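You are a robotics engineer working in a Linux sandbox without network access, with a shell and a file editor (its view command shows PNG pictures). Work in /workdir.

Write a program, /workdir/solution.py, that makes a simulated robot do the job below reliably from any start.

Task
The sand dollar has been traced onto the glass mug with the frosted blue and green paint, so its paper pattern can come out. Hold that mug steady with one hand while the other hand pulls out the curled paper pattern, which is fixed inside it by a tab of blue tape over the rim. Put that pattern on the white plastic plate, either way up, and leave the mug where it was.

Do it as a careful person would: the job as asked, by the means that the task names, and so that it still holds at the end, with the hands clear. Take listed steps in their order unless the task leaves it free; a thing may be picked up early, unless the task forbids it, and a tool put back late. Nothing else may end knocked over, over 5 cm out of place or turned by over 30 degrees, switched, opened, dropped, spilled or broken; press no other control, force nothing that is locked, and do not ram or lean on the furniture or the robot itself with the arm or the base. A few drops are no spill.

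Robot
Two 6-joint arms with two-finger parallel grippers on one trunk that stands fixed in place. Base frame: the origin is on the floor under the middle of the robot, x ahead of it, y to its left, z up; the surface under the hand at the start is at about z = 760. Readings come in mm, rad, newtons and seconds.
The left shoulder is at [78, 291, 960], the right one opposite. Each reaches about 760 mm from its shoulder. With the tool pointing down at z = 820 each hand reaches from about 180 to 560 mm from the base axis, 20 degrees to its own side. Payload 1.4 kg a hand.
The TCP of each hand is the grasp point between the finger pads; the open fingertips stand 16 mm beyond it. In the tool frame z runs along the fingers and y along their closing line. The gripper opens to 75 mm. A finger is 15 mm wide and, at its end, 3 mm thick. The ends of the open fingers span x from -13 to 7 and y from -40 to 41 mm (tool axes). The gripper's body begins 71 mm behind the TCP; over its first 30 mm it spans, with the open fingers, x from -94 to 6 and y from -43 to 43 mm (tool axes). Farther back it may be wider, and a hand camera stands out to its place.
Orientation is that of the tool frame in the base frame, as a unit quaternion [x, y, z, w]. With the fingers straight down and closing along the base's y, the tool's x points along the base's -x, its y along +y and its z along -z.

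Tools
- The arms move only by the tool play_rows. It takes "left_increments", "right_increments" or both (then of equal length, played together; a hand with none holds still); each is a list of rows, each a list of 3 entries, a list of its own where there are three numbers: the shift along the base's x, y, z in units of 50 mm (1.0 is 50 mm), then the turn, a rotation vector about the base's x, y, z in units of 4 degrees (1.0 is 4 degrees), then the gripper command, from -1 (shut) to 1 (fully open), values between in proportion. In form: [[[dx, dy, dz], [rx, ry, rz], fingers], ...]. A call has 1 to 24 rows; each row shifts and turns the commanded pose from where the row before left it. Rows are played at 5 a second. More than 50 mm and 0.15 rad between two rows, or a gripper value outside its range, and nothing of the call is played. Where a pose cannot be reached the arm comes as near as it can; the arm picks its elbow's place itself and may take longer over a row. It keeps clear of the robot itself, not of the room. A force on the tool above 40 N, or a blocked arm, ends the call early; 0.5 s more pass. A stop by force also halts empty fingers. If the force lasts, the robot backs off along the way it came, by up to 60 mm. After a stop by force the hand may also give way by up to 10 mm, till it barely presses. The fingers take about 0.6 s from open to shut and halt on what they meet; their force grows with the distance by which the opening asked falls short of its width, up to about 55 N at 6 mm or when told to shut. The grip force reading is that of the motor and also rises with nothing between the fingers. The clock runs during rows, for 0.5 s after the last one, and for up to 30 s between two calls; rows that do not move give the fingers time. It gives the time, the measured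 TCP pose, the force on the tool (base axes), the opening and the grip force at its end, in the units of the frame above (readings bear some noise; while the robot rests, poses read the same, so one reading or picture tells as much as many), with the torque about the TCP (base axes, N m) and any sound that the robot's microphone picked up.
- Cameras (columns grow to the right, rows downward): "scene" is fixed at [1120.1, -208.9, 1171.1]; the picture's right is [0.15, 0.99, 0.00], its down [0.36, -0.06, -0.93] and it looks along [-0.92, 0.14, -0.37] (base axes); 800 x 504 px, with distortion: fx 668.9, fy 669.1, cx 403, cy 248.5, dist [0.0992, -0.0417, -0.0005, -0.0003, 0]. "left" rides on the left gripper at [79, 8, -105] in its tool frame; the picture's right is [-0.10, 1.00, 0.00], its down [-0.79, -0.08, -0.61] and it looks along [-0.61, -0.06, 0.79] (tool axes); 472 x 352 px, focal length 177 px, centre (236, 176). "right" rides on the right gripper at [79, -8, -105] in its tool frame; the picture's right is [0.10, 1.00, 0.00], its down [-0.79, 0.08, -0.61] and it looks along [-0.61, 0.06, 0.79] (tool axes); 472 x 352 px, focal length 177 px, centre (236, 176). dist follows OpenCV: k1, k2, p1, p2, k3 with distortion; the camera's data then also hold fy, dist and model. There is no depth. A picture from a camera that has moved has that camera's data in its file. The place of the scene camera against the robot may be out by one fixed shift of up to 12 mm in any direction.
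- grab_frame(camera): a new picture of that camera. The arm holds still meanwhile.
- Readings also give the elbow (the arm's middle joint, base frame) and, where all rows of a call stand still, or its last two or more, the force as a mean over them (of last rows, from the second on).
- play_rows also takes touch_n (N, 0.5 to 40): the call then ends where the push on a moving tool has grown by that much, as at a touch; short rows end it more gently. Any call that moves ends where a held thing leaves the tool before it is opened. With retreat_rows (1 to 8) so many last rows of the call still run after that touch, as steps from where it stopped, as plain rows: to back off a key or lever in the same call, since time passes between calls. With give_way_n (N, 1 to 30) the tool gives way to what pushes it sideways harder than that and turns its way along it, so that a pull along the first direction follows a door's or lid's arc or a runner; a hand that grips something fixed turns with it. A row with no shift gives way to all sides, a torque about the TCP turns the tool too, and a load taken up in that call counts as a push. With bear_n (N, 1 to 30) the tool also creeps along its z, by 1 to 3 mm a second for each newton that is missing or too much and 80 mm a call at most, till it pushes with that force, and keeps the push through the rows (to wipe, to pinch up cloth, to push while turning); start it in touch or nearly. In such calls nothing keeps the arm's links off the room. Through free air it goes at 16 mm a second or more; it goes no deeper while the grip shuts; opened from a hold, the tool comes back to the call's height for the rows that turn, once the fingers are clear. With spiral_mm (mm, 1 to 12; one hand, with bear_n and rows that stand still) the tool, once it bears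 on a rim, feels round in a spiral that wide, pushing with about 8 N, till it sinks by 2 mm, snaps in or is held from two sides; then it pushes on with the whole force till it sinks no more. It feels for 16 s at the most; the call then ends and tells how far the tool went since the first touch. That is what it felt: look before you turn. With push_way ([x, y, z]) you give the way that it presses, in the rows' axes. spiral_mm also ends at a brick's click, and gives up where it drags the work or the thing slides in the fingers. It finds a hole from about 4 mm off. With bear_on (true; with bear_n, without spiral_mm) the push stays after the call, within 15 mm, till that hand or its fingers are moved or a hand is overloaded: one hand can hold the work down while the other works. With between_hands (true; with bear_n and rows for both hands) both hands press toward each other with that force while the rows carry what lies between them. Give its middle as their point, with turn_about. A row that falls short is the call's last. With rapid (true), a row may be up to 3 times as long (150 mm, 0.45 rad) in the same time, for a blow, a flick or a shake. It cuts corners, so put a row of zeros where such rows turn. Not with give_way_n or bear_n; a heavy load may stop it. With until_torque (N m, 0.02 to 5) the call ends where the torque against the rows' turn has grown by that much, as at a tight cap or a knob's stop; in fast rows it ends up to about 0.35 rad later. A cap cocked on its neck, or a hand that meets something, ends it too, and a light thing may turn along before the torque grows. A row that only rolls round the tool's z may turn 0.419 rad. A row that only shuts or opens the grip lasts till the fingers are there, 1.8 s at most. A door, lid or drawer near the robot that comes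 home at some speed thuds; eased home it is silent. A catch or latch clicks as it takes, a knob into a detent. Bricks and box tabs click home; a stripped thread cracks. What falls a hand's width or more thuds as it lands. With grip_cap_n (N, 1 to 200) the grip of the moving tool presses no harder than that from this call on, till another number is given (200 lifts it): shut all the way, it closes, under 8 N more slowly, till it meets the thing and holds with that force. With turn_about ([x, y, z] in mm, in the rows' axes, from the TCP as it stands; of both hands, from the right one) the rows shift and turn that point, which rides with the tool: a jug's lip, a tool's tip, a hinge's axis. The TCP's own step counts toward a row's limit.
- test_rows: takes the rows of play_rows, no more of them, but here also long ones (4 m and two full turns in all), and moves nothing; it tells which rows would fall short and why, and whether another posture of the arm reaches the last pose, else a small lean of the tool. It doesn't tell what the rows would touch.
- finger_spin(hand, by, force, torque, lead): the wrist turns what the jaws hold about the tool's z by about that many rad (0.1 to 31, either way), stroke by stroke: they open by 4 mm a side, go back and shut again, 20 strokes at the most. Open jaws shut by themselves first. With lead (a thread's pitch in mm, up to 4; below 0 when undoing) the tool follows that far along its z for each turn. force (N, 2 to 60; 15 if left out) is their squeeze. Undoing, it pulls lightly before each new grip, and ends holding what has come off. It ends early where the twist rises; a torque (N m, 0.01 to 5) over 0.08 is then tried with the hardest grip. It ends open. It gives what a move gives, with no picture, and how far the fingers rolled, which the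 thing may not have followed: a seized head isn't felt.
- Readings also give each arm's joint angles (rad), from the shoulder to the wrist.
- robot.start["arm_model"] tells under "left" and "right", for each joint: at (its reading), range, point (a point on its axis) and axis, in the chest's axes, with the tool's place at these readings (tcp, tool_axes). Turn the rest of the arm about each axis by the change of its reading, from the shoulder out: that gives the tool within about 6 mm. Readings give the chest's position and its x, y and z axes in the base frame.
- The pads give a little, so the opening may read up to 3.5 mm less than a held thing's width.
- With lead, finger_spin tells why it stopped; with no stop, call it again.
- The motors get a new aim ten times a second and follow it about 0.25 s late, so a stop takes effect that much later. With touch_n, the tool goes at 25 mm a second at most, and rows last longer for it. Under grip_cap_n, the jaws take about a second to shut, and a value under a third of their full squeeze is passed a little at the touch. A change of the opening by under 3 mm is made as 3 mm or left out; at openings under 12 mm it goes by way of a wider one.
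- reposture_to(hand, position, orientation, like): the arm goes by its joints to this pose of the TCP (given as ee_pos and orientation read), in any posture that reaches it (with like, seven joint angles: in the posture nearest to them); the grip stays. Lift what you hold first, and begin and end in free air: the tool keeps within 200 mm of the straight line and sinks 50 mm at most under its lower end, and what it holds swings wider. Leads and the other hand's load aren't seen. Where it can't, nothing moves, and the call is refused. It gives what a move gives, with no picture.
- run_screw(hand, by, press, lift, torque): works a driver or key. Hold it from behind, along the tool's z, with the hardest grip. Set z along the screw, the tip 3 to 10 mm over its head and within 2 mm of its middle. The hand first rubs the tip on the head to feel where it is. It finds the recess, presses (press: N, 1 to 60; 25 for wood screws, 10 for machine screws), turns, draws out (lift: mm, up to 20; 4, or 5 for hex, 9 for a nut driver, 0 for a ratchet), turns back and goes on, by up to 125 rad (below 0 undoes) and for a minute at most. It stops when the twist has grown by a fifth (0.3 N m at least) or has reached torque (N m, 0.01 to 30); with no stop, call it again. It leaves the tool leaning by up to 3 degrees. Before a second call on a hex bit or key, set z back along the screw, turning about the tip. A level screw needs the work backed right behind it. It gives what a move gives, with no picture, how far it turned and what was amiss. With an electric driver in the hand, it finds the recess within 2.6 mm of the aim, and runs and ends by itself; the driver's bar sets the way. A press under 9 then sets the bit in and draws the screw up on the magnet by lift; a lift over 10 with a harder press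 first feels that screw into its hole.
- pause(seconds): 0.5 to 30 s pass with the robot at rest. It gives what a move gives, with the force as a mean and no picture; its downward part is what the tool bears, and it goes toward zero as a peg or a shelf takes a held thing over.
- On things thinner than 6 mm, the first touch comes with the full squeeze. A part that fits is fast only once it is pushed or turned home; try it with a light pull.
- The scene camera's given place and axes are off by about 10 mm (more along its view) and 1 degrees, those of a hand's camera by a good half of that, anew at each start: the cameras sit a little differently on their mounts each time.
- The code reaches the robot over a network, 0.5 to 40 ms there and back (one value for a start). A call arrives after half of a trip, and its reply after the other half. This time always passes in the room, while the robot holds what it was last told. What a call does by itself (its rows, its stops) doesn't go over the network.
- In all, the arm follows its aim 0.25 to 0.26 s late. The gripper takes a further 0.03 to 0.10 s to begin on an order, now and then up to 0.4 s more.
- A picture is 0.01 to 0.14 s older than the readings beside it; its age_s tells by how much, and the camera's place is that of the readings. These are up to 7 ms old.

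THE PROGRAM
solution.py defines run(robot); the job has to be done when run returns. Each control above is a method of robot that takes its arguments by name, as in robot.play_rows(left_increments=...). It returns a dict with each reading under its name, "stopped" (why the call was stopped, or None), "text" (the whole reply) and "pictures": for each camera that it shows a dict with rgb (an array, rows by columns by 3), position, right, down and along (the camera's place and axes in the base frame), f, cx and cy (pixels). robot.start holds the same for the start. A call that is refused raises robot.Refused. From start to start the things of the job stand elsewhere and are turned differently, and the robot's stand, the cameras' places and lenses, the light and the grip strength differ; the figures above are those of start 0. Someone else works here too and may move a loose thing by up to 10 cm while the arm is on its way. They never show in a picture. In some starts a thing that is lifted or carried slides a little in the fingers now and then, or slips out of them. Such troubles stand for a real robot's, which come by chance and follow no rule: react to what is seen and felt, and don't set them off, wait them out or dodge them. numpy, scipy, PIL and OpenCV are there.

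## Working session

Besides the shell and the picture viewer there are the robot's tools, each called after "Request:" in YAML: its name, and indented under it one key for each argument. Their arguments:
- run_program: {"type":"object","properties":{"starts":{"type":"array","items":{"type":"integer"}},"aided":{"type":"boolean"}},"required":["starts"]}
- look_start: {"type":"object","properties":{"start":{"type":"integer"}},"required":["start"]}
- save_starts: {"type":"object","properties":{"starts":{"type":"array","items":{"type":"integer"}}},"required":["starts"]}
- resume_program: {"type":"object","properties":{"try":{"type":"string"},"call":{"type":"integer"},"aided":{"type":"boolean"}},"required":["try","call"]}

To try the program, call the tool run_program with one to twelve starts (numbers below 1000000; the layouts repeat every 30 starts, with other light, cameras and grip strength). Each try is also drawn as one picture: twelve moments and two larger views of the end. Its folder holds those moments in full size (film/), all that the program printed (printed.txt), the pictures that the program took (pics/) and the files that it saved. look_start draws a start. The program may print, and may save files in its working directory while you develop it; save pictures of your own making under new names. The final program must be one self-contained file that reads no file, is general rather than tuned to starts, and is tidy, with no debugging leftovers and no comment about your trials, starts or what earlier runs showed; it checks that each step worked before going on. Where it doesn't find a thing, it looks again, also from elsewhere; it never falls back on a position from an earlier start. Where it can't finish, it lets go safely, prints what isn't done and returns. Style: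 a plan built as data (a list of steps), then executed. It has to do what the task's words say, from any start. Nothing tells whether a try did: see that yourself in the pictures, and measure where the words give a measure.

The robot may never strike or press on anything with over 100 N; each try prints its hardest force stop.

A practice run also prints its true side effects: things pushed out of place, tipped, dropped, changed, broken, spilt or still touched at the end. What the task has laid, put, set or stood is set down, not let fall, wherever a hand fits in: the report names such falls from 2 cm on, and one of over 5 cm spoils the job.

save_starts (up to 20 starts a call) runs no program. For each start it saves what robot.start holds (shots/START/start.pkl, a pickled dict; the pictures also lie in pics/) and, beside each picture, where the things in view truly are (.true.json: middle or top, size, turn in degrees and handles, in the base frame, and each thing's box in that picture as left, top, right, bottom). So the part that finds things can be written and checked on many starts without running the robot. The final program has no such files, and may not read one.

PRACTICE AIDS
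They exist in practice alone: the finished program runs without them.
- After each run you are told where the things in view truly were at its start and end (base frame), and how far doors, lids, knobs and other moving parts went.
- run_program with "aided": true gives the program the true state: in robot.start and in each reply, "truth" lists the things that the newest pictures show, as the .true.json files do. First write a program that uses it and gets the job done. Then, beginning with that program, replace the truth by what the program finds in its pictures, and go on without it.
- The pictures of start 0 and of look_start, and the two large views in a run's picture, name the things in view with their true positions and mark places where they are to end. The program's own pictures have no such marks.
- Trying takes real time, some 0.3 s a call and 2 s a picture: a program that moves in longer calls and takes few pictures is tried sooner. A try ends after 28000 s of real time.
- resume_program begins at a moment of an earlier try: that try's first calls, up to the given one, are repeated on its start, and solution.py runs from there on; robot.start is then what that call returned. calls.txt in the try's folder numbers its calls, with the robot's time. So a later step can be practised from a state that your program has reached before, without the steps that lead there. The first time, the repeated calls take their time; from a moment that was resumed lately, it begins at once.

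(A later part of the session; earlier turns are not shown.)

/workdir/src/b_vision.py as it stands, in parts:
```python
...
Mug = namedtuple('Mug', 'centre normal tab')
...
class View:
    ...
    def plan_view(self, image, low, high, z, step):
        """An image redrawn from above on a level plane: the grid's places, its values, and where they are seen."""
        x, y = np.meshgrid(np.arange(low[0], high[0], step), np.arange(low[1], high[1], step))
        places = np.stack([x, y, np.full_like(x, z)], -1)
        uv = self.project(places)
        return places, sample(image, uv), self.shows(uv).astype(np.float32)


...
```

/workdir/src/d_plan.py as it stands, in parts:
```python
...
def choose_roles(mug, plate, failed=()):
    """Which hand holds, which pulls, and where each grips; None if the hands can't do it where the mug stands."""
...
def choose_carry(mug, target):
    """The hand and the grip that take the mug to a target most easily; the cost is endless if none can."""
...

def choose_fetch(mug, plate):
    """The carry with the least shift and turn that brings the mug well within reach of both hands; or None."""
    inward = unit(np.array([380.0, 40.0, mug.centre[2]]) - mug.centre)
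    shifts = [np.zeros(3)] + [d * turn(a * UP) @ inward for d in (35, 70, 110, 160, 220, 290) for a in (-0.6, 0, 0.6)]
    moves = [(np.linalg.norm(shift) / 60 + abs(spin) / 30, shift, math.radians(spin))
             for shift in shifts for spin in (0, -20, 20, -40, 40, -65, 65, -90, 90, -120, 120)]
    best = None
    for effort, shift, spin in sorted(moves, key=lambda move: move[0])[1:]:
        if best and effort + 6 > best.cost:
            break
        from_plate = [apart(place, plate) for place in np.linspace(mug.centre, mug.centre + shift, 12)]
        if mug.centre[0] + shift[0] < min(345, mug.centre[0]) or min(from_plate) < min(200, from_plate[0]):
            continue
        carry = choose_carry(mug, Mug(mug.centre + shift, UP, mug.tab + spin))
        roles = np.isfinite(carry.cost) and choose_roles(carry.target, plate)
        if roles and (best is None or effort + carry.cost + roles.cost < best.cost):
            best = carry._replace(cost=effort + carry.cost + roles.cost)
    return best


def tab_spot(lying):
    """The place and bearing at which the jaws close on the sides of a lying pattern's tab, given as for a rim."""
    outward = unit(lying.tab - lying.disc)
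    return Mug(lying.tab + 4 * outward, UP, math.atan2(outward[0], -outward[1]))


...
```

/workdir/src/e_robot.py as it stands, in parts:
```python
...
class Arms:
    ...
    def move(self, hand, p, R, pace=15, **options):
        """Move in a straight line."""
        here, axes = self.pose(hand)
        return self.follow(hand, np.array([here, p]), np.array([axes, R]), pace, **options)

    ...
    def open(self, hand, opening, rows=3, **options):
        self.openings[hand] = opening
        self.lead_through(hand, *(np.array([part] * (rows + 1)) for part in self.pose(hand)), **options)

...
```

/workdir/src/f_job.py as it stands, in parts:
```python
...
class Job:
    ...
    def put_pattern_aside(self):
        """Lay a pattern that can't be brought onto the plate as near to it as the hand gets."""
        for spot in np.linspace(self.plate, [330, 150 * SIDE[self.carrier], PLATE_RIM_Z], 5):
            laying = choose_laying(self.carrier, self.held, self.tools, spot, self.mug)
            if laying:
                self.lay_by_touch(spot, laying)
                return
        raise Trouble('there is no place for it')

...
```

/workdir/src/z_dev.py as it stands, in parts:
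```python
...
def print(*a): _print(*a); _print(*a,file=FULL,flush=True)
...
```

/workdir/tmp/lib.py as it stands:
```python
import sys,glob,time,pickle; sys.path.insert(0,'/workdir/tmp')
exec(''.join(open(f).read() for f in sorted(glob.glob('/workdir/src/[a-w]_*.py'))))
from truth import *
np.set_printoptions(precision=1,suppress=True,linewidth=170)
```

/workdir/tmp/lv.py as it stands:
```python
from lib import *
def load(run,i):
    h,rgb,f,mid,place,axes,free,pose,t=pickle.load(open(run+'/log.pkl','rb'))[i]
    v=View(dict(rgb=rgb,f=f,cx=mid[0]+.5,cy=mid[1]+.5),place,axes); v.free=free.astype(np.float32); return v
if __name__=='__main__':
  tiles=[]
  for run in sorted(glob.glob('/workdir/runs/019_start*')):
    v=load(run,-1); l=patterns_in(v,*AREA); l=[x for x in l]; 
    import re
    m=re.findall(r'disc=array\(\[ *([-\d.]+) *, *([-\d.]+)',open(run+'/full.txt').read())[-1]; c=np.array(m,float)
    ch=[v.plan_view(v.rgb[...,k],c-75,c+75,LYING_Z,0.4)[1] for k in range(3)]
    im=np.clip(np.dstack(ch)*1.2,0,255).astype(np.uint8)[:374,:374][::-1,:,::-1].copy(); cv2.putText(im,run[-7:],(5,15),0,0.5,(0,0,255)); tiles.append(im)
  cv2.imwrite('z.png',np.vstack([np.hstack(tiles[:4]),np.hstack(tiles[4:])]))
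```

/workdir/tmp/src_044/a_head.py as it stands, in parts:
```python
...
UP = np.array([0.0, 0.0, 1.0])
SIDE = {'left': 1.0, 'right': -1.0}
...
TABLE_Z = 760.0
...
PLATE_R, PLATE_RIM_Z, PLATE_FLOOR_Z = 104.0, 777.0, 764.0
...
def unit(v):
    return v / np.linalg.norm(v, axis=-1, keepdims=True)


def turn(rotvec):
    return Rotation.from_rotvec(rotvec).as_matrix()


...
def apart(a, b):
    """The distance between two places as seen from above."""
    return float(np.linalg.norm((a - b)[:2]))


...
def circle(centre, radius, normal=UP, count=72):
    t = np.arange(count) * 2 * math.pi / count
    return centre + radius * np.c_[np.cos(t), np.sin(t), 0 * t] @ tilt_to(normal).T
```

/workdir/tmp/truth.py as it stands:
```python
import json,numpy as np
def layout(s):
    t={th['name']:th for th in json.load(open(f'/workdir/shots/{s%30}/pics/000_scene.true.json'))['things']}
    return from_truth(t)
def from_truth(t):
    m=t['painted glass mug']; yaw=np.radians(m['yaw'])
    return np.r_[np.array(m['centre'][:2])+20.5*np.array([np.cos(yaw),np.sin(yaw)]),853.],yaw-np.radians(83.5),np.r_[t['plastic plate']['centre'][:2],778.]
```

Request:
run_program:
  starts: [642332,281104,759185,382446,811688,708729,956471,857234,757338,670969,936680,551061]

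```text
start 642332: the program ran to its end; ended at 137 s after 75 calls; force stops 0; side effects: none; picture: runs/070_start642332/film.png
truly, at the start (base frame, mm): painted glass mug middle [556.0, -75.0, 807.0], turned 36.0 degrees; taped pattern middle [608.0, -86.0, 822.0], turned 36.0 degrees; plastic plate middle [518.0, -360.0, 769.0], turned 22.0 degrees
truly, at the end (base frame, mm): painted glass mug middle [554.0, -77.0, 807.0], turned 34.0 degrees; taped pattern middle [499.0, -363.0, 774.0], turned -41.0 degrees; plastic plate middle [530.0, -361.0, 769.0], turned 21.0 degrees
truly, parts that move: flow medium bottle flip lid turns from 0 (shut) to 150 (open) degrees: -0 at the start, -0 to -0 on the way, -0 at the end; grey bottle flip lid turns from 0 (shut) to 150 (open) degrees: -0 at the start, -0 to -0 on the way, -0 at the end; white bottle flip lid turns from 0 (shut) to 150 (open) degrees: -0 at the start, -0 to -0 on the way, -0 at the end
roles right 8.7 (354, 42) (228, 58) 0.0 
Done.

start 281104: the program ran to its end; ended at 109 s after 62 calls; force stops 0; side effects: none; picture: runs/070_start281104/film.png
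truly, at the start (base frame, mm): painted glass mug middle [431.0, 29.0, 807.0], turned 35.0 degrees; taped pattern middle [483.0, 17.0, 822.0], turned 35.0 degrees; plastic plate middle [408.0, -276.0, 769.0], turned 106.0 degrees; mixing cup middle [620.0, -385.0, 780.0], turned -90.0 degrees; stirring stick middle [570.0, -500.0, 761.0], turned -84.0 degrees; blue-stained cup middle [763.0, -127.0, 820.0], turned -90.0 degrees
truly, at the end (base frame, mm): painted glass mug middle [430.0, 30.0, 807.0], turned 32.0 degrees; taped pattern middle [399.0, -282.0, 774.0], turned -16.0 degrees; plastic plate middle [415.0, -278.0, 769.0], turned 106.0 degrees; stirring stick middle [570.0, -500.0, 761.0], turned -84.0 degrees; mixing cup middle [620.0, -385.0, 780.0], turned -90.0 degrees
truly, parts that move: grey bottle flip lid turns from 0 (shut) to 150 (open) degrees: -0 at the start, -0 to -0 on the way, -0 at the end; white bottle flip lid turns from 0 (shut) to 150 (open) degrees: -0 at the start, -0 to -0 on the way, -0 at the end
roles right 6.8 (354, 24) (159, 50) 0.0 
Done.

start 759185: the program ran to its end; ended at 115 s after 63 calls; force stops 0; side effects: none; picture: runs/070_start759185/film.png
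truly, at the start (base frame, mm): painted glass mug middle [370.0, 223.0, 807.0], turned -147.0 degrees; taped pattern middle [319.0, 237.0, 822.0], turned -147.0 degrees; plastic plate middle [411.0, -113.0, 769.0], turned 101.0 degrees; masking tape roll middle [691.0, 259.0, 772.0], turned -65.0 degrees
truly, at the end (base frame, mm): painted glass mug middle [369.0, 225.0, 807.0], turned -148.0 degrees; taped pattern middle [408.0, -118.0, 769.0], turned 119.0 degrees; plastic plate middle [411.0, -113.0, 769.0], turned 101.0 degrees; stirring stick middle [570.0, -550.0, 761.0], turned -84.0 degrees; mixing cup middle [620.0, -435.0, 780.0], turned -90.0 degrees; blank glass mug middle [613.0, 631.0, 807.0], turned 70.0 degrees
roles left 6.5 (5, 12) (180, 42) 0.0 
Done.

start 382446: the program ran to its end; ended at 114 s after 63 calls; force stops 0; side effects: none; picture: runs/070_start382446/film.png
truly, at the start (base frame, mm): painted glass mug middle [342.0, 41.0, 807.0], turned 32.0 degrees; taped pattern middle [393.0, 26.0, 822.0], turned 32.0 degrees; plastic plate middle [346.0, -288.0, 769.0], turned -104.0 degrees; mixing cup middle [620.0, -335.0, 780.0], turned -90.0 degrees; stirring stick middle [570.0, -450.0, 761.0], turned -84.0 degrees; masking tape roll middle [691.0, 359.0, 772.0], turned -65.0 degrees; blank glass mug middle [613.0, 731.0, 807.0], turned 70.0 degrees; primer cap middle [758.0, 321.0, 841.0], turned -6.0 degrees; primer bottle middle [758.0, 321.0, 803.0], turned -6.0 degrees
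truly, at the end (base frame, mm): painted glass mug middle [339.0, 39.0, 807.0], turned 29.0 degrees; taped pattern middle [337.0, -302.0, 774.0], turned 47.0 degrees; plastic plate middle [346.0, -288.0, 769.0], turned -104.0 degrees; stirring stick middle [570.0, -450.0, 761.0], turned -84.0 degrees; mixing cup middle [620.0, -335.0, 780.0], turned -90.0 degrees
roles right 6.2 (354, 48) (192, -10) 0.0 
Done.

start 811688: the program ran to its end; ended at 128 s after 68 calls; force stops 0; side effects: none; picture: runs/070_start811688/film.png
truly, at the start (base frame, mm): painted glass mug middle [470.0, 76.0, 807.0], turned -114.0 degrees; taped pattern middle [419.0, 59.0, 822.0], turned -114.0 degrees; plastic plate middle [416.0, -342.0, 769.0], turned -9.0 degrees; blank glass mug middle [663.0, 681.0, 807.0], turned 70.0 degrees; mixing cup middle [670.0, -385.0, 780.0], turned -90.0 degrees; stirring stick middle [620.0, -500.0, 761.0], turned -84.0 degrees
truly, at the end (base frame, mm): painted glass mug middle [467.0, 77.0, 807.0], turned -114.0 degrees; taped pattern middle [415.0, -330.0, 774.0], turned -126.0 degrees; plastic plate middle [416.0, -342.0, 769.0], turned -9.0 degrees; stirring stick middle [620.0, -500.0, 761.0], turned -84.0 degrees
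truly, parts that move: grey bottle flip lid turns from 0 (shut) to 150 (open) degrees: -0 at the start, -0 to -0 on the way, -0 at the end
roles left 6.7 (354, 24) (181, 50) 0.0 
Done.

start 708729: the program ran to its end; ended at 116 s after 65 calls; force stops 0; side effects: none; picture: runs/070_start708729/film.png
truly, at the start (base frame, mm): painted glass mug middle [485.0, 1.0, 807.0], turned -146.0 degrees; taped pattern middle [433.0, 15.0, 822.0], turned -146.0 degrees; plastic plate middle [411.0, -302.0, 769.0], turned -105.0 degrees; blank glass mug middle [663.0, 681.0, 807.0], turned 70.0 degrees; mixing cup middle [670.0, -385.0, 780.0], turned -90.0 degrees; masking tape roll middle [741.0, 309.0, 772.0], turned -65.0 degrees; stirring stick middle [620.0, -500.0, 761.0], turned -84.0 degrees
truly, at the end (base frame, mm): painted glass mug middle [487.0, 5.0, 807.0], turned -150.0 degrees; taped pattern middle [403.0, -301.0, 769.0], turned 56.0 degrees; plastic plate middle [411.0, -302.0, 769.0], turned -105.0 degrees; stirring stick middle [620.0, -500.0, 761.0], turned -84.0 degrees
truly, parts that move: grey bottle flip lid turns from 0 (shut) to 150 (open) degrees: -0 at the start, -0 to -0 on the way, -0 at the end
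roles left 7.4 (6, 24) (197, 54) 0.0 
Done.

start 956471: the program ran to its end; ended at 118 s after 64 calls; force stops 0; side effects: none; picture: runs/070_start956471/film.png
truly, at the start (base frame, mm): painted glass mug middle [399.0, 65.0, 807.0], turned 109.0 degrees; taped pattern middle [425.0, 111.0, 822.0], turned 109.0 degrees; plastic plate middle [414.0, -302.0, 769.0], turned 70.0 degrees; upturned paint cap middle [745.0, 171.0, 768.0], turned -70.0 degrees; masking tape roll middle [691.0, 359.0, 772.0], turned -65.0 degrees; primer cap middle [758.0, 321.0, 841.0], turned -6.0 degrees; mixing cup middle [620.0, -335.0, 780.0], turned -90.0 degrees; soft-grip round brush middle [749.0, 52.0, 764.0], turned 22.0 degrees; soft-grip flat brush middle [750.0, 65.0, 765.0], turned 18.0 degrees; primer bottle middle [758.0, 321.0, 803.0], turned -6.0 degrees
truly, at the end (base frame, mm): painted glass mug middle [396.0, 69.0, 807.0], turned 112.0 degrees; taped pattern middle [411.0, -302.0, 769.0], turned 58.0 degrees; plastic plate middle [414.0, -302.0, 769.0], turned 70.0 degrees; stirring stick middle [570.0, -450.0, 761.0], turned -84.0 degrees; mixing cup middle [620.0, -335.0, 780.0], turned -90.0 degrees
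truly, parts that move: grey bottle flip lid turns from 0 (shut) to 150 (open) degrees: -0 at the start, -0 to -0 on the way, -0 at the end
roles left 6.8 (6, 18) (157, 58) 0.0 
Done.

start 857234: the program ran to its end; ended at 108 s after 62 calls; force stops 0; side effects: none; picture: runs/070_start857234/film.png
truly, at the start (base frame, mm): painted glass mug middle [353.0, 39.0, 807.0], turned -47.0 degrees; taped pattern middle [348.0, -14.0, 822.0], turned -47.0 degrees; plastic plate middle [407.0, -233.0, 769.0], turned -4.0 degrees; mixing cup middle [620.0, -435.0, 780.0], turned -90.0 degrees; masking tape roll middle [691.0, 259.0, 772.0], turned -65.0 degrees; stirring stick middle [570.0, -550.0, 761.0], turned -84.0 degrees
truly, at the end (base frame, mm): painted glass mug middle [355.0, 37.0, 807.0], turned -45.0 degrees; taped pattern middle [411.0, -251.0, 769.0], turned 77.0 degrees; plastic plate middle [407.0, -233.0, 769.0], turned -4.0 degrees; stirring stick middle [570.0, -550.0, 761.0], turned -84.0 degrees; mixing cup middle [620.0, -435.0, 780.0], turned -90.0 degrees
roles right 5.9 (355, -6) (191, 34) 0.0 
Done.

start 757338: the program ran to its end; ended at 110 s after 64 calls; force stops 0; side effects: none; picture: runs/070_start757338/film.png
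truly, at the start (base frame, mm): painted glass mug middle [389.0, -82.0, 807.0], turned -18.0 degrees; taped pattern middle [410.0, -131.0, 822.0], turned -18.0 degrees; plastic plate middle [441.0, -378.0, 769.0], turned -114.0 degrees; stirring stick middle [620.0, -550.0, 761.0], turned -84.0 degrees; mixing cup middle [670.0, -435.0, 780.0], turned -90.0 degrees
truly, at the end (base frame, mm): painted glass mug middle [390.0, -80.0, 807.0], turned -18.0 degrees; taped pattern middle [434.0, -378.0, 774.0], turned -44.0 degrees; plastic plate middle [441.0, -378.0, 769.0], turned -114.0 degrees; stirring stick middle [620.0, -550.0, 761.0], turned -84.0 degrees
roles right 6.8 (355, 12) (175, 46) 0.0 
Done.

start 670969: the program ran to its end; ended at 123 s after 66 calls; force stops 0; side effects: none; picture: runs/070_start670969/film.png
truly, at the start (base frame, mm): painted glass mug middle [548.0, 106.0, 807.0], turned 146.0 degrees; taped pattern middle [541.0, 159.0, 822.0], turned 146.0 degrees; plastic plate middle [481.0, -248.0, 769.0], turned 2.0 degrees
truly, at the end (base frame, mm): painted glass mug middle [548.0, 106.0, 807.0], turned 147.0 degrees; taped pattern middle [478.0, -245.0, 769.0], turned 73.0 degrees; plastic plate middle [481.0, -248.0, 769.0], turned 2.0 degrees
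truly, parts that move: grey bottle flip lid turns from 0 (shut) to 150 (open) degrees: -0 at the start, -0 to -0 on the way, -0 at the end
roles left 6.5 (6, 24) (197, 54) 0.0 
Done.

start 936680: the program ran to its end; ended at 434 s after 231 calls; force stops 0; side effects: pattern on the floor; mug broken; picture: runs/070_start936680/film.png
truly, at the start (base frame, mm): painted glass mug middle [552.0, 403.0, 807.0], turned -110.0 degrees; taped pattern middle [502.0, 383.0, 822.0], turned -110.0 degrees; plastic plate middle [506.0, -13.0, 769.0], turned 59.0 degrees
truly, at the end (base frame, mm): painted glass mug middle [7846.0, 107.0, -60051.0], turned -95.0 degrees; taped pattern middle [231.0, 216.0, 22.0], turned -94.0 degrees; plastic plate middle [506.0, -13.0, 769.0], turned 59.0 degrees
Couldn't have the mug within reach of both hands: the mug isn't to be seen.
Couldn't find the mug: the mug isn't to be seen.
Couldn't find the mug: the mug isn't to be seen.
Couldn't find the mug: the mug isn't to be seen.
Couldn't find the mug: the mug isn't to be seen.
Couldn't find the mug: the mug isn't to be seen.
Couldn't see where the mug stands: the mug isn't to be seen.
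Couldn't see where the mug stands: the mug isn't to be seen.
Couldn't see where the mug stands: the mug isn't to be seen.
Not done: the pattern is to lie on the plate; the mug is to stand where it was.

start 551061: the program ran to its end; ended at 122 s after 69 calls; force stops 0; side effects: none; picture: runs/070_start551061/film.png
truly, at the start (base frame, mm): painted glass mug middle [418.0, 48.0, 807.0], turned 146.0 degrees; taped pattern middle [411.0, 101.0, 822.0], turned 146.0 degrees; plastic plate middle [434.0, -273.0, 769.0], turned 170.0 degrees
truly, at the end (base frame, mm): painted glass mug middle [418.0, 46.0, 807.0], turned 146.0 degrees; taped pattern middle [428.0, -269.0, 769.0], turned 53.0 degrees; plastic plate middle [434.0, -273.0, 769.0], turned 170.0 degrees; stirring stick middle [620.0, -500.0, 761.0], turned -84.0 degrees
roles left 6.3 (6, 18) (196, 50) 0.0 
Done.
```

View /workdir/runs/070_start936680/film.png

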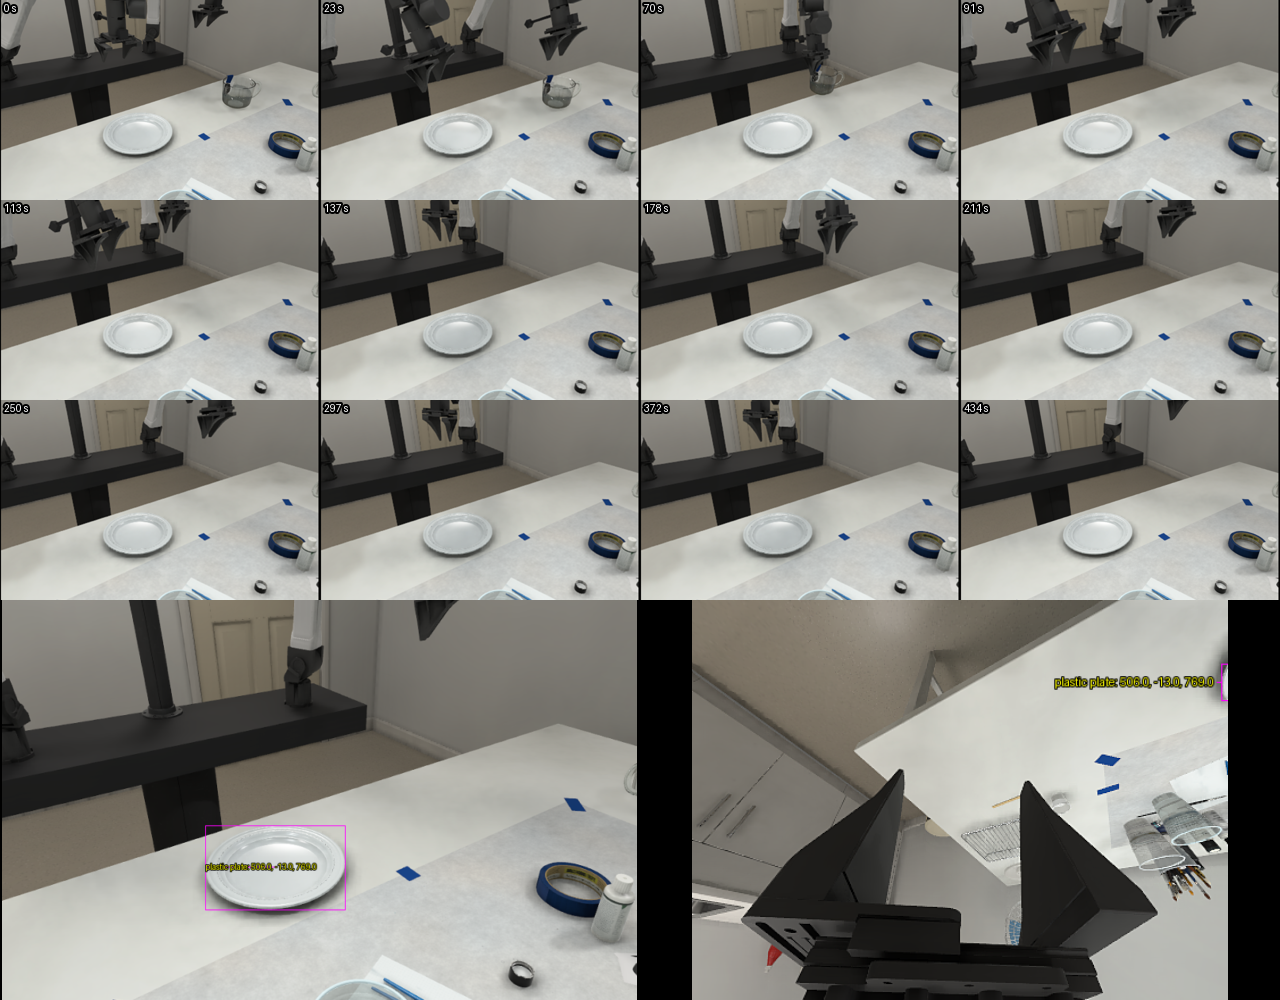

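```bash
cd /workdir && sed -n 1,62p runs/070_start936680/full.txt | cut -c1-260; ls runs/070_start936680/film
```

```text
t0 raise the hands
t0 find the plate
    t0 plate left None
    t0 plate right None
           t9 joints right 2 at [ 302.3 -464.6 1043.9] miss [ 1.6  0.1 -1. ]
           t12 joints left 2 at [ 385.6  153.9 1012.2] miss [-0.  -2.  -0.4]
    t12 plate left [501.4 -13.1 777. ]
           t17 joints right 2 at [436.9 -54.8 931.5] miss [-1.9 -0.7 -0.9]
    t17 plate right [504.1 -10.6 777. ]
t17 find the mug
    t17 mug left (array([550.3, 375.4]), 165, True)
           t23 joints left 2 at [518.  371.7 959. ] miss [-0.7  2.8 -0.3]
    t23 mug left (array([546.2, 386.9]), 166, True)
t23 have the mug within reach of both hands
           t50 joints right 2 at [ 299.2 -466.6 1044.8] miss [-1.5 -1.9 -0.1]
           t51 joints left 2 at [531.3 333.4 943.2] miss [-0.9 -0.5  0.2]
       rim #8 [ 5.2 -1.2  4.3] [-2.4 -1.4] sup 0.91 h 166 -1
           t54 move left [534.2 331.4 917.4] miss [-0.4 -0.3 -2.9] [-0.   0.6 -0. ] q [  6  75 105 108  -3  22] [8.9, 0.5, 1.9]
       rim #9 [-0.4 -0.7  1. ] [-2.8 -1.6] sup 0.72 h 136 -1
           t57 move left [534.1 331.3 893. ] miss [-1.   0.1 -0. ] [ 0.1 -0.2 -0.1] q [  6  72 118  95  -3  23] [10.8, 0.4, 1.5]
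       rim #10 [-0.9 -0.4  0.3] [-2.9 -1.4] sup 0.59 h 112 0
           t60 move left [535.2 331.9 856.6] miss [-1.5  0.3 -0.1] [-0.1  0.   0.2] q [  6  75 127  83  -4  22] [-4.2, -0.8, 1.0]
           ease left [ 0.7  1.4 -0.1 -0.6 -0.8 -0.5] [ 0.3 -0.3  0.5] [-4.2, -0.8, 1.0] [2.1, 0.2, 0.7]
    t64 shut left 3.9 53.2 [534.6 333.1 857.4]
           t65 move left [534.6 333.1 873.4] miss [-7.7 -3.1 -8.3] [-1.   1.8 -0. ] q [  6  75 124  89  -4  22] [-4.0, 0.2, -4.5]
           t70 move left [346.2 230.7 869.4] miss [-2.6 -1.7 -2.6] [-0.5  1.1 -0.1] q [-26   9 218  60   5  -8] [5.3, 0.4, -1.7]
           t71 move left [346.2 230.7 869.4] miss [-1.2 -0.2 -1.1] [-0.3 -0.1 -0.1] q [-26   8 219  58   6  -8] [4.7, -0.9, -3.2]
    t72 left [344.4 230.6 864.2] [-0.1, 0.1, -0.1] 3.1 ['stopped in row 4 (left hand): the force on the tool changed by as much as was asked; the c']
           t72 move left [345.  230.5 850.4] miss [-0.6  0.1 13.8] [ 0.1 -0.1 -0.1] q [-26   8 221  56   6  -8] [-0.1, 0.1, -0.1]
    t76 left [338.2 230.1 942.5] [-0.4, 0.7, -4.1] 32.1 ['heard: crash, thud']
           t76 move left [339.1 228.7 942.8] miss [-0.9  1.4 -0.3] [0.2 0.4 0. ] q [-27  -2 199  90   6  -9] [-0.4, 0.7, -4.1]
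           t77 joints left 2 at [ 295.7  284.2 1011.7] miss [-0.1  1.2 -0.9]
    t77 mug left None
           t80 joints left 2 at [ 385.6  154.  1013.3] miss [-0.  -1.9  0.7]
    t80 mug left None
           t84 joints right 2 at [ 385.2 -233.4 1012.2] miss [ 3.8  0.4 -0.4]
    t84 mug right None
           t88 joints left 2 at [ 410.9  336.3 1011.9] miss [ 0.9  0.7 -0.7]
    t88 mug left None
           t91 joints right 2 at [434.4 -85.2 995.1] miss [ 0.8 -2.8 -0.5]
    t91 mug right None
           t95 joints right 2 at [ 392.8 -406.1 1011.8] miss [ 0.7 -2.4 -0.8]
    t95 mug right None
           t99 joints left 2 at [ 288.8   62.7 1011.9] miss [-0.5 -1.6 -0.7]
    t99 mug left None
           t102 joints left 2 at [480.  206.  995.9] miss [-1.9  1.9  0.3]
    t102 mug left None
           t106 joints left 2 at [ 271.7  269.2 1012. ] miss [ 1.  -1.  -0.6]
    t106 mug left None
           t109 joints right 2 at [ 470.8 -259.6  992.7] miss [ 1.2  1.7 -2.9]
    t109 mug right None
Couldn't have the mug within reach of both hands: the mug isn't to be seen.
t109 raise the hands
t109 find the plate
           t113 joints right 2 at [420.2 -69.2 994.8] miss [-0.1 -2.2 -0.8]
    t113 plate right [504.9 -12.7 777. ]
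           t115 joints right 2 at [442.5 -52.7 935.2] miss [0.3 0.9 2.8]
    t115 plate right [503.4  -9.5 777. ]
t115 find the mug
           t117 joints left 2 at [ 297.2  282.5 1011.2] miss [ 1.4 -0.5 -1.4]
    t117 mug left None
           t120 joints left 2 at [ 385.9  155.9 1015.4] miss [0.3 0.  2.8]
00_0s.png
01_23s.png
02_70s.png
03_91s.png
04_113s.png
05_137s.png
06_178s.png
07_211s.png
08_250s.png
09_297s.png
10_372s.png
11_434s.png
```

View /workdir/runs/070_start936680/film/02_70s.png

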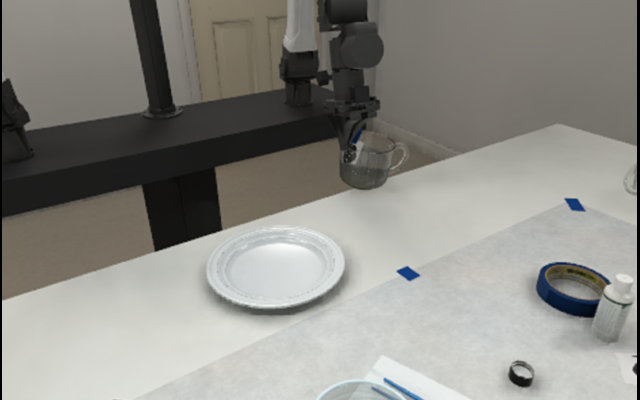

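```bash
cd /workdir && cat > tmp/edge.py <<'EOF'
from lib import *
from lv import load
run='/workdir/runs/070_start936680'
L=pickle.load(open(run+'/log.pkl','rb')); print([(i,l[0][0],round(l[-1])) for i,l in enumerate(L)][:26])
tiles=[]
for i in (4,12,13):
    v=load(run,i)
    ch=[v.plan_view(v.rgb[...,k],(100,-100),(700,600),TABLE_Z,1.2) for k in range(3)]
    im=np.clip(np.dstack([c[1] for c in ch])*(0.4+0.6*ch[0][2][...,None]),0,255).astype(np.uint8)[...,::-1].copy()
    for x in range(100,700,100): cv2.line(im,(int((x-100)/1.2),0),(int((x-100)/1.2),12),(0,0,255)); cv2.putText(im,str(x),(int((x-100)/1.2),25),0,0.4,(0,0,255))
    for y in range(-100,600,100): cv2.putText(im,str(y),(0,int((y+100)/1.2)),0,0.4,(0,0,255))
    cv2.circle(im,(int((345-100)/1.2),int(330/1.2)),4,(0,0,255),-1)
    tiles.append(im)
cv2.imwrite('z.png',np.hstack(tiles))
EOF
python tmp/edge.py
```

```text
[(0, 'l', 0), (1, 'r', 0), (2, 'l', 0), (3, 'r', 0), (4, 'l', 12), (5, 'r', 17), (6, 'l', 17), (7, 'l', 23), (8, 'l', 51), (9, 'l', 54), (10, 'l', 57), (11, 'l', 61), (12, 'l', 77), (13, 'l', 80), (14, 'r', 84), (15, 'l', 88), (16, 'r', 91), (17, 'r', 95), (18, 'l', 99), (19, 'l', 102), (20, 'l', 106), (21, 'r', 109), (22, 'r', 113), (23, 'r', 115), (24, 'l', 117), (25, 'l', 120)]
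```

View /workdir/z.png

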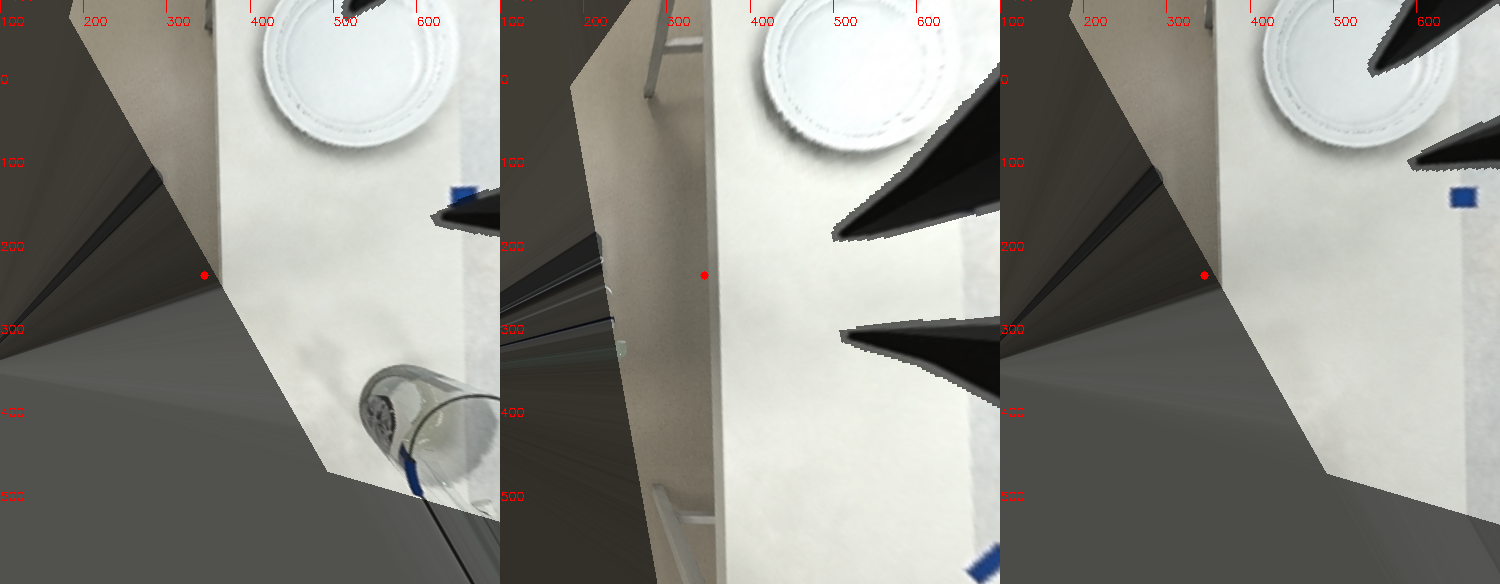

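```bash
cd /workdir && cat tmp/truth.py; cat > tmp/tab_edges.py <<'EOF'
from lib import *
import json
for s in range(30):
    fs=glob.glob('/workdir/shots/%d/pics/*.true.json'%s); T={}
    for f in fs:
        d=json.load(open(f)); 
        for x in (d if isinstance(d,list) else d.get('truth',d.get('things',[]))): T[x['name']]=x
    ref={'mixing cup':670,'stirring stick':620,'masking tape roll':741,'blue-stained cup':813,'paper towel':812}
    off=[round(T[k]['centre'][0]-v) for k,v in ref.items() if k in T]
    c,tab,plate=layout(s); print(s,off[:1],'mug-edge %.0f plate-edge %.0f'%(c[0]-310-off[0],plate[0]-310-off[0]) if off else '')
EOF
python tmp/tab_edges.py
```

```text
import json,numpy as np
def layout(s):
    t={th['name']:th for th in json.load(open(f'/workdir/shots/{s%30}/pics/000_scene.true.json'))['things']}
    return from_truth(t)
def from_truth(t):
    m=t['painted glass mug']; yaw=np.radians(m['yaw'])
    return np.r_[np.array(m['centre'][:2])+20.5*np.array([np.cos(yaw),np.sin(yaw)]),853.],yaw-np.radians(83.5),np.r_[t['plastic plate']['centre'][:2],778.]
0 [] 
1 [] 
2 [] 
3 [] 
4 [-50] mug-edge 188 plate-edge 148
5 [-50] mug-edge 93 plate-edge 151
6 [-50] mug-edge 99 plate-edge 86
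7 [-50] mug-edge 138 plate-edge 95
8 [0] mug-edge 152 plate-edge 106
9 [0] mug-edge 158 plate-edge 101
10 [] 
11 [-50] mug-edge 132 plate-edge 154
12 [] 
13 [50] mug-edge 100 plate-edge 185
14 [-50] mug-edge 107 plate-edge 147
15 [] 
16 [] 
17 [] 
18 [0] mug-edge 98 plate-edge 131
19 [] 
20 [] 
21 [] 
22 [-50] mug-edge 212 plate-edge 149
23 [] 
24 [-50] mug-edge 105 plate-edge 92
25 [] 
26 [-50] mug-edge 83 plate-edge 173
27 [] 
28 [0] mug-edge 117 plate-edge 153
29 [-50] mug-edge 172 plate-edge 155
```

```bash
cd /workdir && python - <<'EOF'
p='src/d_plan.py'; s=open(p).read()
a=s.index('def choose_fetch'); b=s.index('def tab_spot')
s=s[:a]+'''def on_table(place, mug, plate):
    """A place moved away from the table's near edge, as far as the mug or the plate shows that there is table."""
    return np.r_[max(place[0], min(mug.centre[0], plate[0] - 20)), place[1:]]


def choose_fetch(mug, plate):
    """The carry with the least shift and turn that brings the mug well within reach of both hands; or None."""
    inward = unit(np.array([380.0, 40.0, mug.centre[2]]) - mug.centre)
    places = [mug.centre] + [on_table(mug.centre + distance * turn(angle * UP) @ inward, mug, plate)
                             for distance in (35, 70, 110, 160, 220, 290) for angle in (-0.6, 0, 0.6)]
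    moves = [(apart(place, mug.centre) / 60 + abs(spin) / 30, place, math.radians(spin))
             for place in places for spin in (0, -20, 20, -40, 40, -65, 65, -90, 90, -120, 120)]
    best = None
    for effort, place, spin in sorted(moves, key=lambda move: move[0])[1:]:
        if best and effort + 6 > best.cost:
            break
        from_plate = [apart(point, plate) for point in np.linspace(mug.centre, place, 12)]
        if min(from_plate) < min(200, from_plate[0]):
            continue
        carry = choose_carry(mug, Mug(place, UP, mug.tab + spin))
        roles = np.isfinite(carry.cost) and choose_roles(carry.target, plate)
        if roles and (best is None or effort + carry.cost + roles.cost < best.cost):
            best = carry._replace(cost=effort + carry.cost + roles.cost)
    return best


'''+s[b:]
open(p,'w').write(s)
EOF
cat > tmp/fetch2.py <<'EOF'
from lib import *
from multiprocessing import Pool
def f(a):
    s,k=a; c,tab,plate=layout(s); r=np.random.default_rng(k)
    if k: c=c+np.r_[r.normal(size=2)*7,0]; plate=plate+np.r_[r.normal(size=2)*5,0]; tab+=r.normal()*0.05
    t=time.process_time(); m=Mug(c,UP,tab); F=choose_fetch(m,plate); t=time.process_time()-t
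    if not F: return '%d none %.0fs'%(s,t)
    R=choose_roles(F.target,plate)
    return '%d from %s plate %s to %s spin %d cost %.1f roles %.1f %s %.0fs'%(s,c[:2],plate[:2],F.target.centre[:2],round(math.degrees(F.target.tab-tab)),F.cost,R.cost,F.hand,t)
print('\n'.join(Pool(4).map(f,[(s,k) for s in (12,17,20,25) for k in range(5)],1)))
EOF
python tmp/fetch2.py
```

```text
12 from [ 514.6 -190. ] plate [ 461. -407.] to [ 482.9 -175. ] spin 65 cost 9.2 roles 6.5 right 41s
12 from [ 517.  -184.2] plate [ 462.7 -413.5] to [ 485.1 -169.9] spin 65 cost 9.2 roles 6.5 right 40s
12 from [ 515.9 -193.6] plate [ 458.9 -419.2] to [ 484.3 -178.6] spin 65 cost 9.2 roles 6.5 right 39s
12 from [ 528.9 -207.9] plate [ 463.1 -409.8] to [ 492.8 -147.9] spin 65 cost 9.8 roles 6.5 right 53s
12 from [ 510.  -191.2] plate [ 469.3 -403.7] to [ 449.3 -160.2] spin -65 cost 9.3 roles 6.0 right 42s
17 from [524.3 271.2] plate [441. -18.] to [421.  182.9] spin 0 cost 8.2 roles 6.0 left 14s
17 from [526.7 276.9] plate [442.7 -24.5] to [426.1 232.5] spin -20 cost 8.0 roles 5.5 left 18s
17 from [525.6 267.5] plate [438.9 -30.2] to [424.4 224.6] spin -20 cost 8.0 roles 5.5 left 12s
17 from [538.6 253.3] plate [443.1 -20.8] to [423.1 181.7] spin 0 cost 8.3 roles 6.0 left 11s
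17 from [519.7 270. ] plate [449.3 -14.7] to [456.  241.1] spin -20 cost 7.9 roles 6.0 left 9s
20 from [545.  383.7] plate [506. -13.] to [486.  239.5] spin -40 cost 11.4 roles 7.5 left 29s
20 from [547.4 389.5] plate [507.7 -19.5] to [487.7 191.1] spin 0 cost 10.2 roles 6.8 left 25s
20 from [546.3 380.1] plate [503.9 -25.2] to [483.9 182.4] spin 0 cost 9.6 roles 6.2 left 18s
20 from [559.3 365.8] plate [508.1 -15.8] to [488.1 225.7] spin 0 cost 9.5 roles 6.9 left 17s
20 from [540.4 382.5] plate [514.3  -9.7] to [494.3 235.2] spin -40 cost 11.3 roles 7.4 left 24s
25 from [525.3 195.2] plate [ 428. -200.] to [417.9 171.4] spin 0 cost 7.8 roles 5.9 left 5s
25 from [527.7 200.9] plate [ 429.7 -206.5] to [420.6 176.1] spin 0 cost 7.8 roles 5.9 left 5s
25 from [526.6 191.5] plate [ 425.9 -212.2] to [418.9 169.5] spin 0 cost 7.7 roles 5.9 left 4s
25 from [539.6 177.3] plate [ 430.1 -202.8] to [470.  169.6] spin -20 cost 7.5 roles 5.7 left 6s
25 from [520.7 194. ] plate [ 436.3 -196.7] to [486.7 186. ] spin -20 cost 7.5 roles 6.3 left 5s
```

```bash
cd /workdir && python - <<'EOF'
p='src/f_job.py'; s=open(p).read()
s=s.replace('''        for spot in np.linspace(self.plate, [330, 150 * SIDE[self.carrier], PLATE_RIM_Z], 5):
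''','''        within_reach = on_table(np.array([330, 150 * SIDE[self.carrier], PLATE_RIM_Z]), self.mug, self.plate)
        for spot in np.linspace(self.plate, within_reach, 5):
''')
open(p,'w').write(s)
EOF
for r in 070_start642332 070_start281104 069_start8047 068_start8011; do echo $r; grep -A22 "lay the pattern" runs/$r/full.txt | cut -c1-170 | sed '/see that/,$d'; done
```

```text
070_start642332
t79 lay the pattern on the plate
           t83 joints left 2 at [ 298.7  465.7 1049.5] miss [-2.   1.   4.6]
           route [ 0 80  0  0] 3 [490.2  20.  118.  341.3] [501.7 145.  108.8  76.7] 0.1s
           t91 joints right 3 at [ 427.5 -331.5  893. ] miss [-16.7   1.8 -20.4]
           t95 move right [ 480.8 -365.8  814.1] miss [-2.1 -2.7 -8.2] [0.4 0.3 0.3] q [-36  49 237 -47  27 131] [-2.4, 0.7, 3.1]
           t96 move right [ 480.8 -365.8  814.1] miss [-1.2 -0.3 -7.5] [0.4 0.3 0.3] q [-36  48 237 -47  26 132] [2.3, -1.5, -4.2]
           t96 move right [ 480.8 -365.8  814.1] miss [-0.5  1.2 -0. ] [0.4 0.  0.5] q [-35  46 237 -45  27 132] [1.2, -1.6, -3.3]
       fit_plate (array([7.6, 3.2, 4.2]), array([ 5.1, -0.7]), 'sup 0.53 h 120')
           t98 move right [ 481.6 -364.1  806.4] miss [-2.2  2.  -4.5] [0.6 0.3 0.2] q [-35  50 238 -49  26 133] [0.1, -0.1, 4.6]
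           t98 move right [ 482.8 -363.5  798.7] miss [-3.1  1.1 -4.3] [0.7 0.6 0.2] q [-35  53 237 -52  26 134] [-3.4, 0.3, 3.8]
           t99 move right [ 484.1 -363.   791.1] miss [ 4.1 -0.9  1.9] [-0.2 -1.   0.1] q [-34  56 236 -56  25 134] [-3.6, 2.8, 3.8]
           t100 move right [ 485.3 -362.5  783.4] miss [ 6.3 -0.3  8.3] [-0.  -2.1 -0.1] q [-34  58 236 -60  25 135] [-0.7, 0.0, 4.6]
           t101 move right [ 485.3 -362.5  783.4] miss [ 6.  -2.5  6.1] [-0.  -2.2 -0.3] q [-34  59 236 -61  26 135] [-1.6, 1.1, 5.1]
           t102 move right [ 491.3 -365.   793.5] miss [-1.4  1.5 -1.9] [0.1 0.3 0.1] q [-34  56 233 -52  25 134] [-0.8, -0.3, -1.9]
           t103 move right [ 491.3 -365.   793.5] miss [-1.5  0.3 -1.6] [0.  0.6 0.2] q [-34  56 233 -50  25 133] [-2.5, 0.7, 0.6]
           t108 move right [ 460.4 -365.   800.1] miss [-4.5  1.  -5.9] [0.3 1.3 0.1] q [-34  46 221  -1  17 128] [-0.4, 0.6, -2.0]
           t109 move right [ 444.4 -365.3  812.1] miss [-4.7  0.8 -1.9] [ 0.3  0.9 -0.1] q [-35  36 228   2  18 127] [3.9, -0.8, -3.3]
           t111 move right [ 444.4 -365.3  877.1] miss [-3.9  3.2 -1.9] [0.4 0.7 0.3] q [-35  19 218  29  18 127] [2.1, -0.7, -2.4]
070_start281104
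t66 lay the pattern on the plate
           t69 joints left 2 at [ 297.9  467.3 1044.7] miss [-2.8  2.6 -0.2]
           route [ 0 80  0  0] 3 [415.5  31.4 129.4 220.6] [503.2 216.3 115.6  38.8] 0.1s
           t74 joints right 3 at [ 332.8 -302.9  922.9] miss [ 3.8 -1.   1.9]
           t77 move right [ 377.2 -295.   840.9] miss [ 2.7  0.6 -0.9] [-0.   0.3 -0.2] q [-46  40 235  11  88  78] [-2.1, -0.3, 2.5]
       fit_plate (array([ 5.4, -6.2,  1. ]), array([ 5.1, -5.6]), 'sup 0.72 h 135')
           t79 move right [ 380.  -295.   833.6] miss [ 1.4  0.3 -1.5] [-0.2 -0.2  0.1] q [-46  43 235   9  87  78] [-3.6, 1.0, 1.6]
           t80 move right [ 380.1 -295.6  827.1] miss [ 1.1 -0.5 -1.1] [-0.1  0.1 -0.1] q [-46  45 235   7  87  77] [-0.5, 1.7, 3.7]
           t80 move right [ 380.2 -296.2  820.7] miss [-0.6  0.6 -1.4] [0.  0.1 0.1] q [-46  48 235   5  87  77] [-0.1, 1.2, 2.8]
           t81 move right [ 380.3 -296.9  814.2] miss [-2.7  1.  -0.8] [0.3 0.8 0. ] q [-47  50 235   4  87  76] [-1.7, 3.1, 4.4]
           t82 move right [ 380.4 -297.5  807.8] miss [ 3.4 -1.   4.4] [ 0.4 -0.8  0.1] q [-47  52 234   1  89  76] [-1.5, 1.5, 2.8]
           t87 move right [ 369.4 -320.2  821.5] miss [-1.5  0.5  0.2] [0.1 0.4 0.1] q [-47  39 228  31  65  68] [1.6, -2.4, -3.8]
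           t88 move right [ 359.1 -332.5  833.5] miss [-1.6  0.1 -0.7] [-0.1  0.5  0.1] q [-53  35 227  40  65  61] [0.9, 0.8, -3.4]
           t90 move right [ 359.1 -332.5  898.5] miss [-1.6 -0.6  1.1] [-0.   0.4 -0.4] q [-53  18 216  67  66  62] [0.4, 1.2, -1.6]
069_start8047
t62 lay the pattern on the plate
           t67 joints right 2 at [ 301.1 -465.4 1046.6] miss [ 0.4 -0.7  1.7]
           route [ 0 80  0  0] 3 [501.7  37.4 135.4 142. ] [285.3 160.5  93.9  33.1] 0.2s
           t75 joints left 3 at [322.7 -80.3 897.8] miss [ 0.4  0.7 -0.5]
           t78 move left [ 363.6 -117.3  840.6] miss [-1.   0.1  1.5] [0.  0.2 0.2] q [-73  68 204 -62 -48 -98] [-1.2, 2.3, 1.8]
       fit_plate (array([-2.5,  0. , -2.3]), array([-3.7, -0.2]), 'sup 0.56 h 82')
           t79 move left [ 362.7 -117.3  834.4] miss [ 1.2  0.2 -0.8] [ 0.  -0.2 -0.1] q [-73  70 204 -63 -48 -96] [-3.1, 2.6, 2.1]
           t80 move left [ 362.8 -117.5  826.8] miss [-0.9  0.6 -0.9] [ 0.4  0.3 -0.2] q [-73  72 204 -63 -48 -96] [-0.5, 0.9, 1.5]
           t81 move left [ 363.  -117.6  819.1] miss [ 0.8 -0.1 -0.2] [-0.2 -0.1  0.4] q [-73  75 204 -68 -48 -97] [0.1, 1.2, 2.6]
           t82 move left [ 363.1 -117.7  811.5] miss [ 0.1 -0.5  0.3] [-0.2 -0.  -0.4] q [-73  77 203 -69 -49 -97] [-3.0, 2.2, 2.3]
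           t82 move left [ 363.2 -117.9  803.8] miss [ 0.5 -2.3  6. ] [-0.5 -0.6 -0.1] q [-73  78 203 -72 -48 -97] [-1.4, 2.0, 2.6]
           t83 move left [ 363.2 -117.9  803.8] miss [ 2.1 -1.5  5.1] [-0.8 -0.5  0.1] q [-73  79 203 -73 -48 -97] [-4.4, 3.1, 5.9]
           t84 move left [ 365.3 -119.4  812.9] miss [ 0.9 -1.1 -1.9] [-0.1  0.  -0.1] q [-73  78 201 -68 -48 -97] [-1.1, 0.4, -2.8]
           t89 move left [357.6 -93.3 818.9] miss [-0.6  0.3 -2.2] [ 0.2  0.1 -0.3] q [-73  65 194 -18 -39 -85] [1.0, -0.3, -2.3]
           t90 move left [353.  -78.  830.9] miss [0.8 1.9 0.3] [ 0.1 -0.1  0. ] q [-71  57 200 -16 -41 -83] [2.1, -3.0, -2.9]
           t92 move left [353.  -78.  895.9] miss [-1.2  0.9 -2.3] [ 0.1  0.  -0. ] q [-71  42 193   6 -41 -84] [0.1, 0.5, -2.4]
068_start8011
t66 lay the pattern on the plate
           t69 joints left 2 at [ 298.5  462.3 1039.8] miss [-2.2 -2.4 -5.1]
           route [ 0 80  0  0] 3 [319.9  33.5 131.5 186.7] [447.6 179.3 115.6  74.7] 0.1s
           t73 joints right 3 at [ 373.6 -161.1  918.9] miss [-0.4  1.4  2.4]
           t77 move right [ 416.1 -155.2  827. ] miss [-0.9 -1.2 -2.3] [-0.   0.3  0.1] q [  4  43 246 -43  59 135] [-3.8, -1.1, 4.2]
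       fit_plate (array([ 8.7, -3.2,  1.2]), array([ 4.7, -2.1]), 'sup 0.67 h 123')
           t78 move right [ 417.  -156.5  816.9] miss [-1.2  0.8 -2.1] [0.  0.5 0.5] q [  5  47 244 -44  59 133] [-3.0, -0.8, 3.5]
           t79 move right [ 418.9 -156.5  809.2] miss [ 1.6 -0.7 -0.4] [-0.1 -0.  -0.2] q [  4  51 244 -48  58 134] [-3.0, -0.3, -0.7]
           t80 move right [ 420.7 -156.6  801.4] miss [1.1 0.2 1.8] [-0.  -0.2  0.1] q [  4  53 243 -50  58 134] [-2.8, -0.4, 2.7]
           t81 move right [ 422.6 -156.6  793.6] miss [3.3 0.8 0.9] [ 0.  -0.3  0.2] q [  5  58 241 -53  58 134] [-2.7, -0.4, 3.6]
           t86 move right [ 409.6 -175.6  804.8] miss [-0.5  0.4 -1.6] [0.1 0.5 0.1] q [  5  43 233  -6  43 123] [-0.4, 0.5, -1.8]
           t88 move right [ 399.1 -187.7  816.8] miss [-1.8 -1.4 -0.8] [-0.2  0.3 -0.1] q [  1  35 237  -1  44 119] [4.5, -0.3, -2.6]
           t90 move right [ 399.1 -187.7  881.8] miss [-0.4  0.9  0.5] [ 0.1  0.3 -0.1] q [  1  15 227  28  45 120] [2.0, 0.0, -3.1]
```

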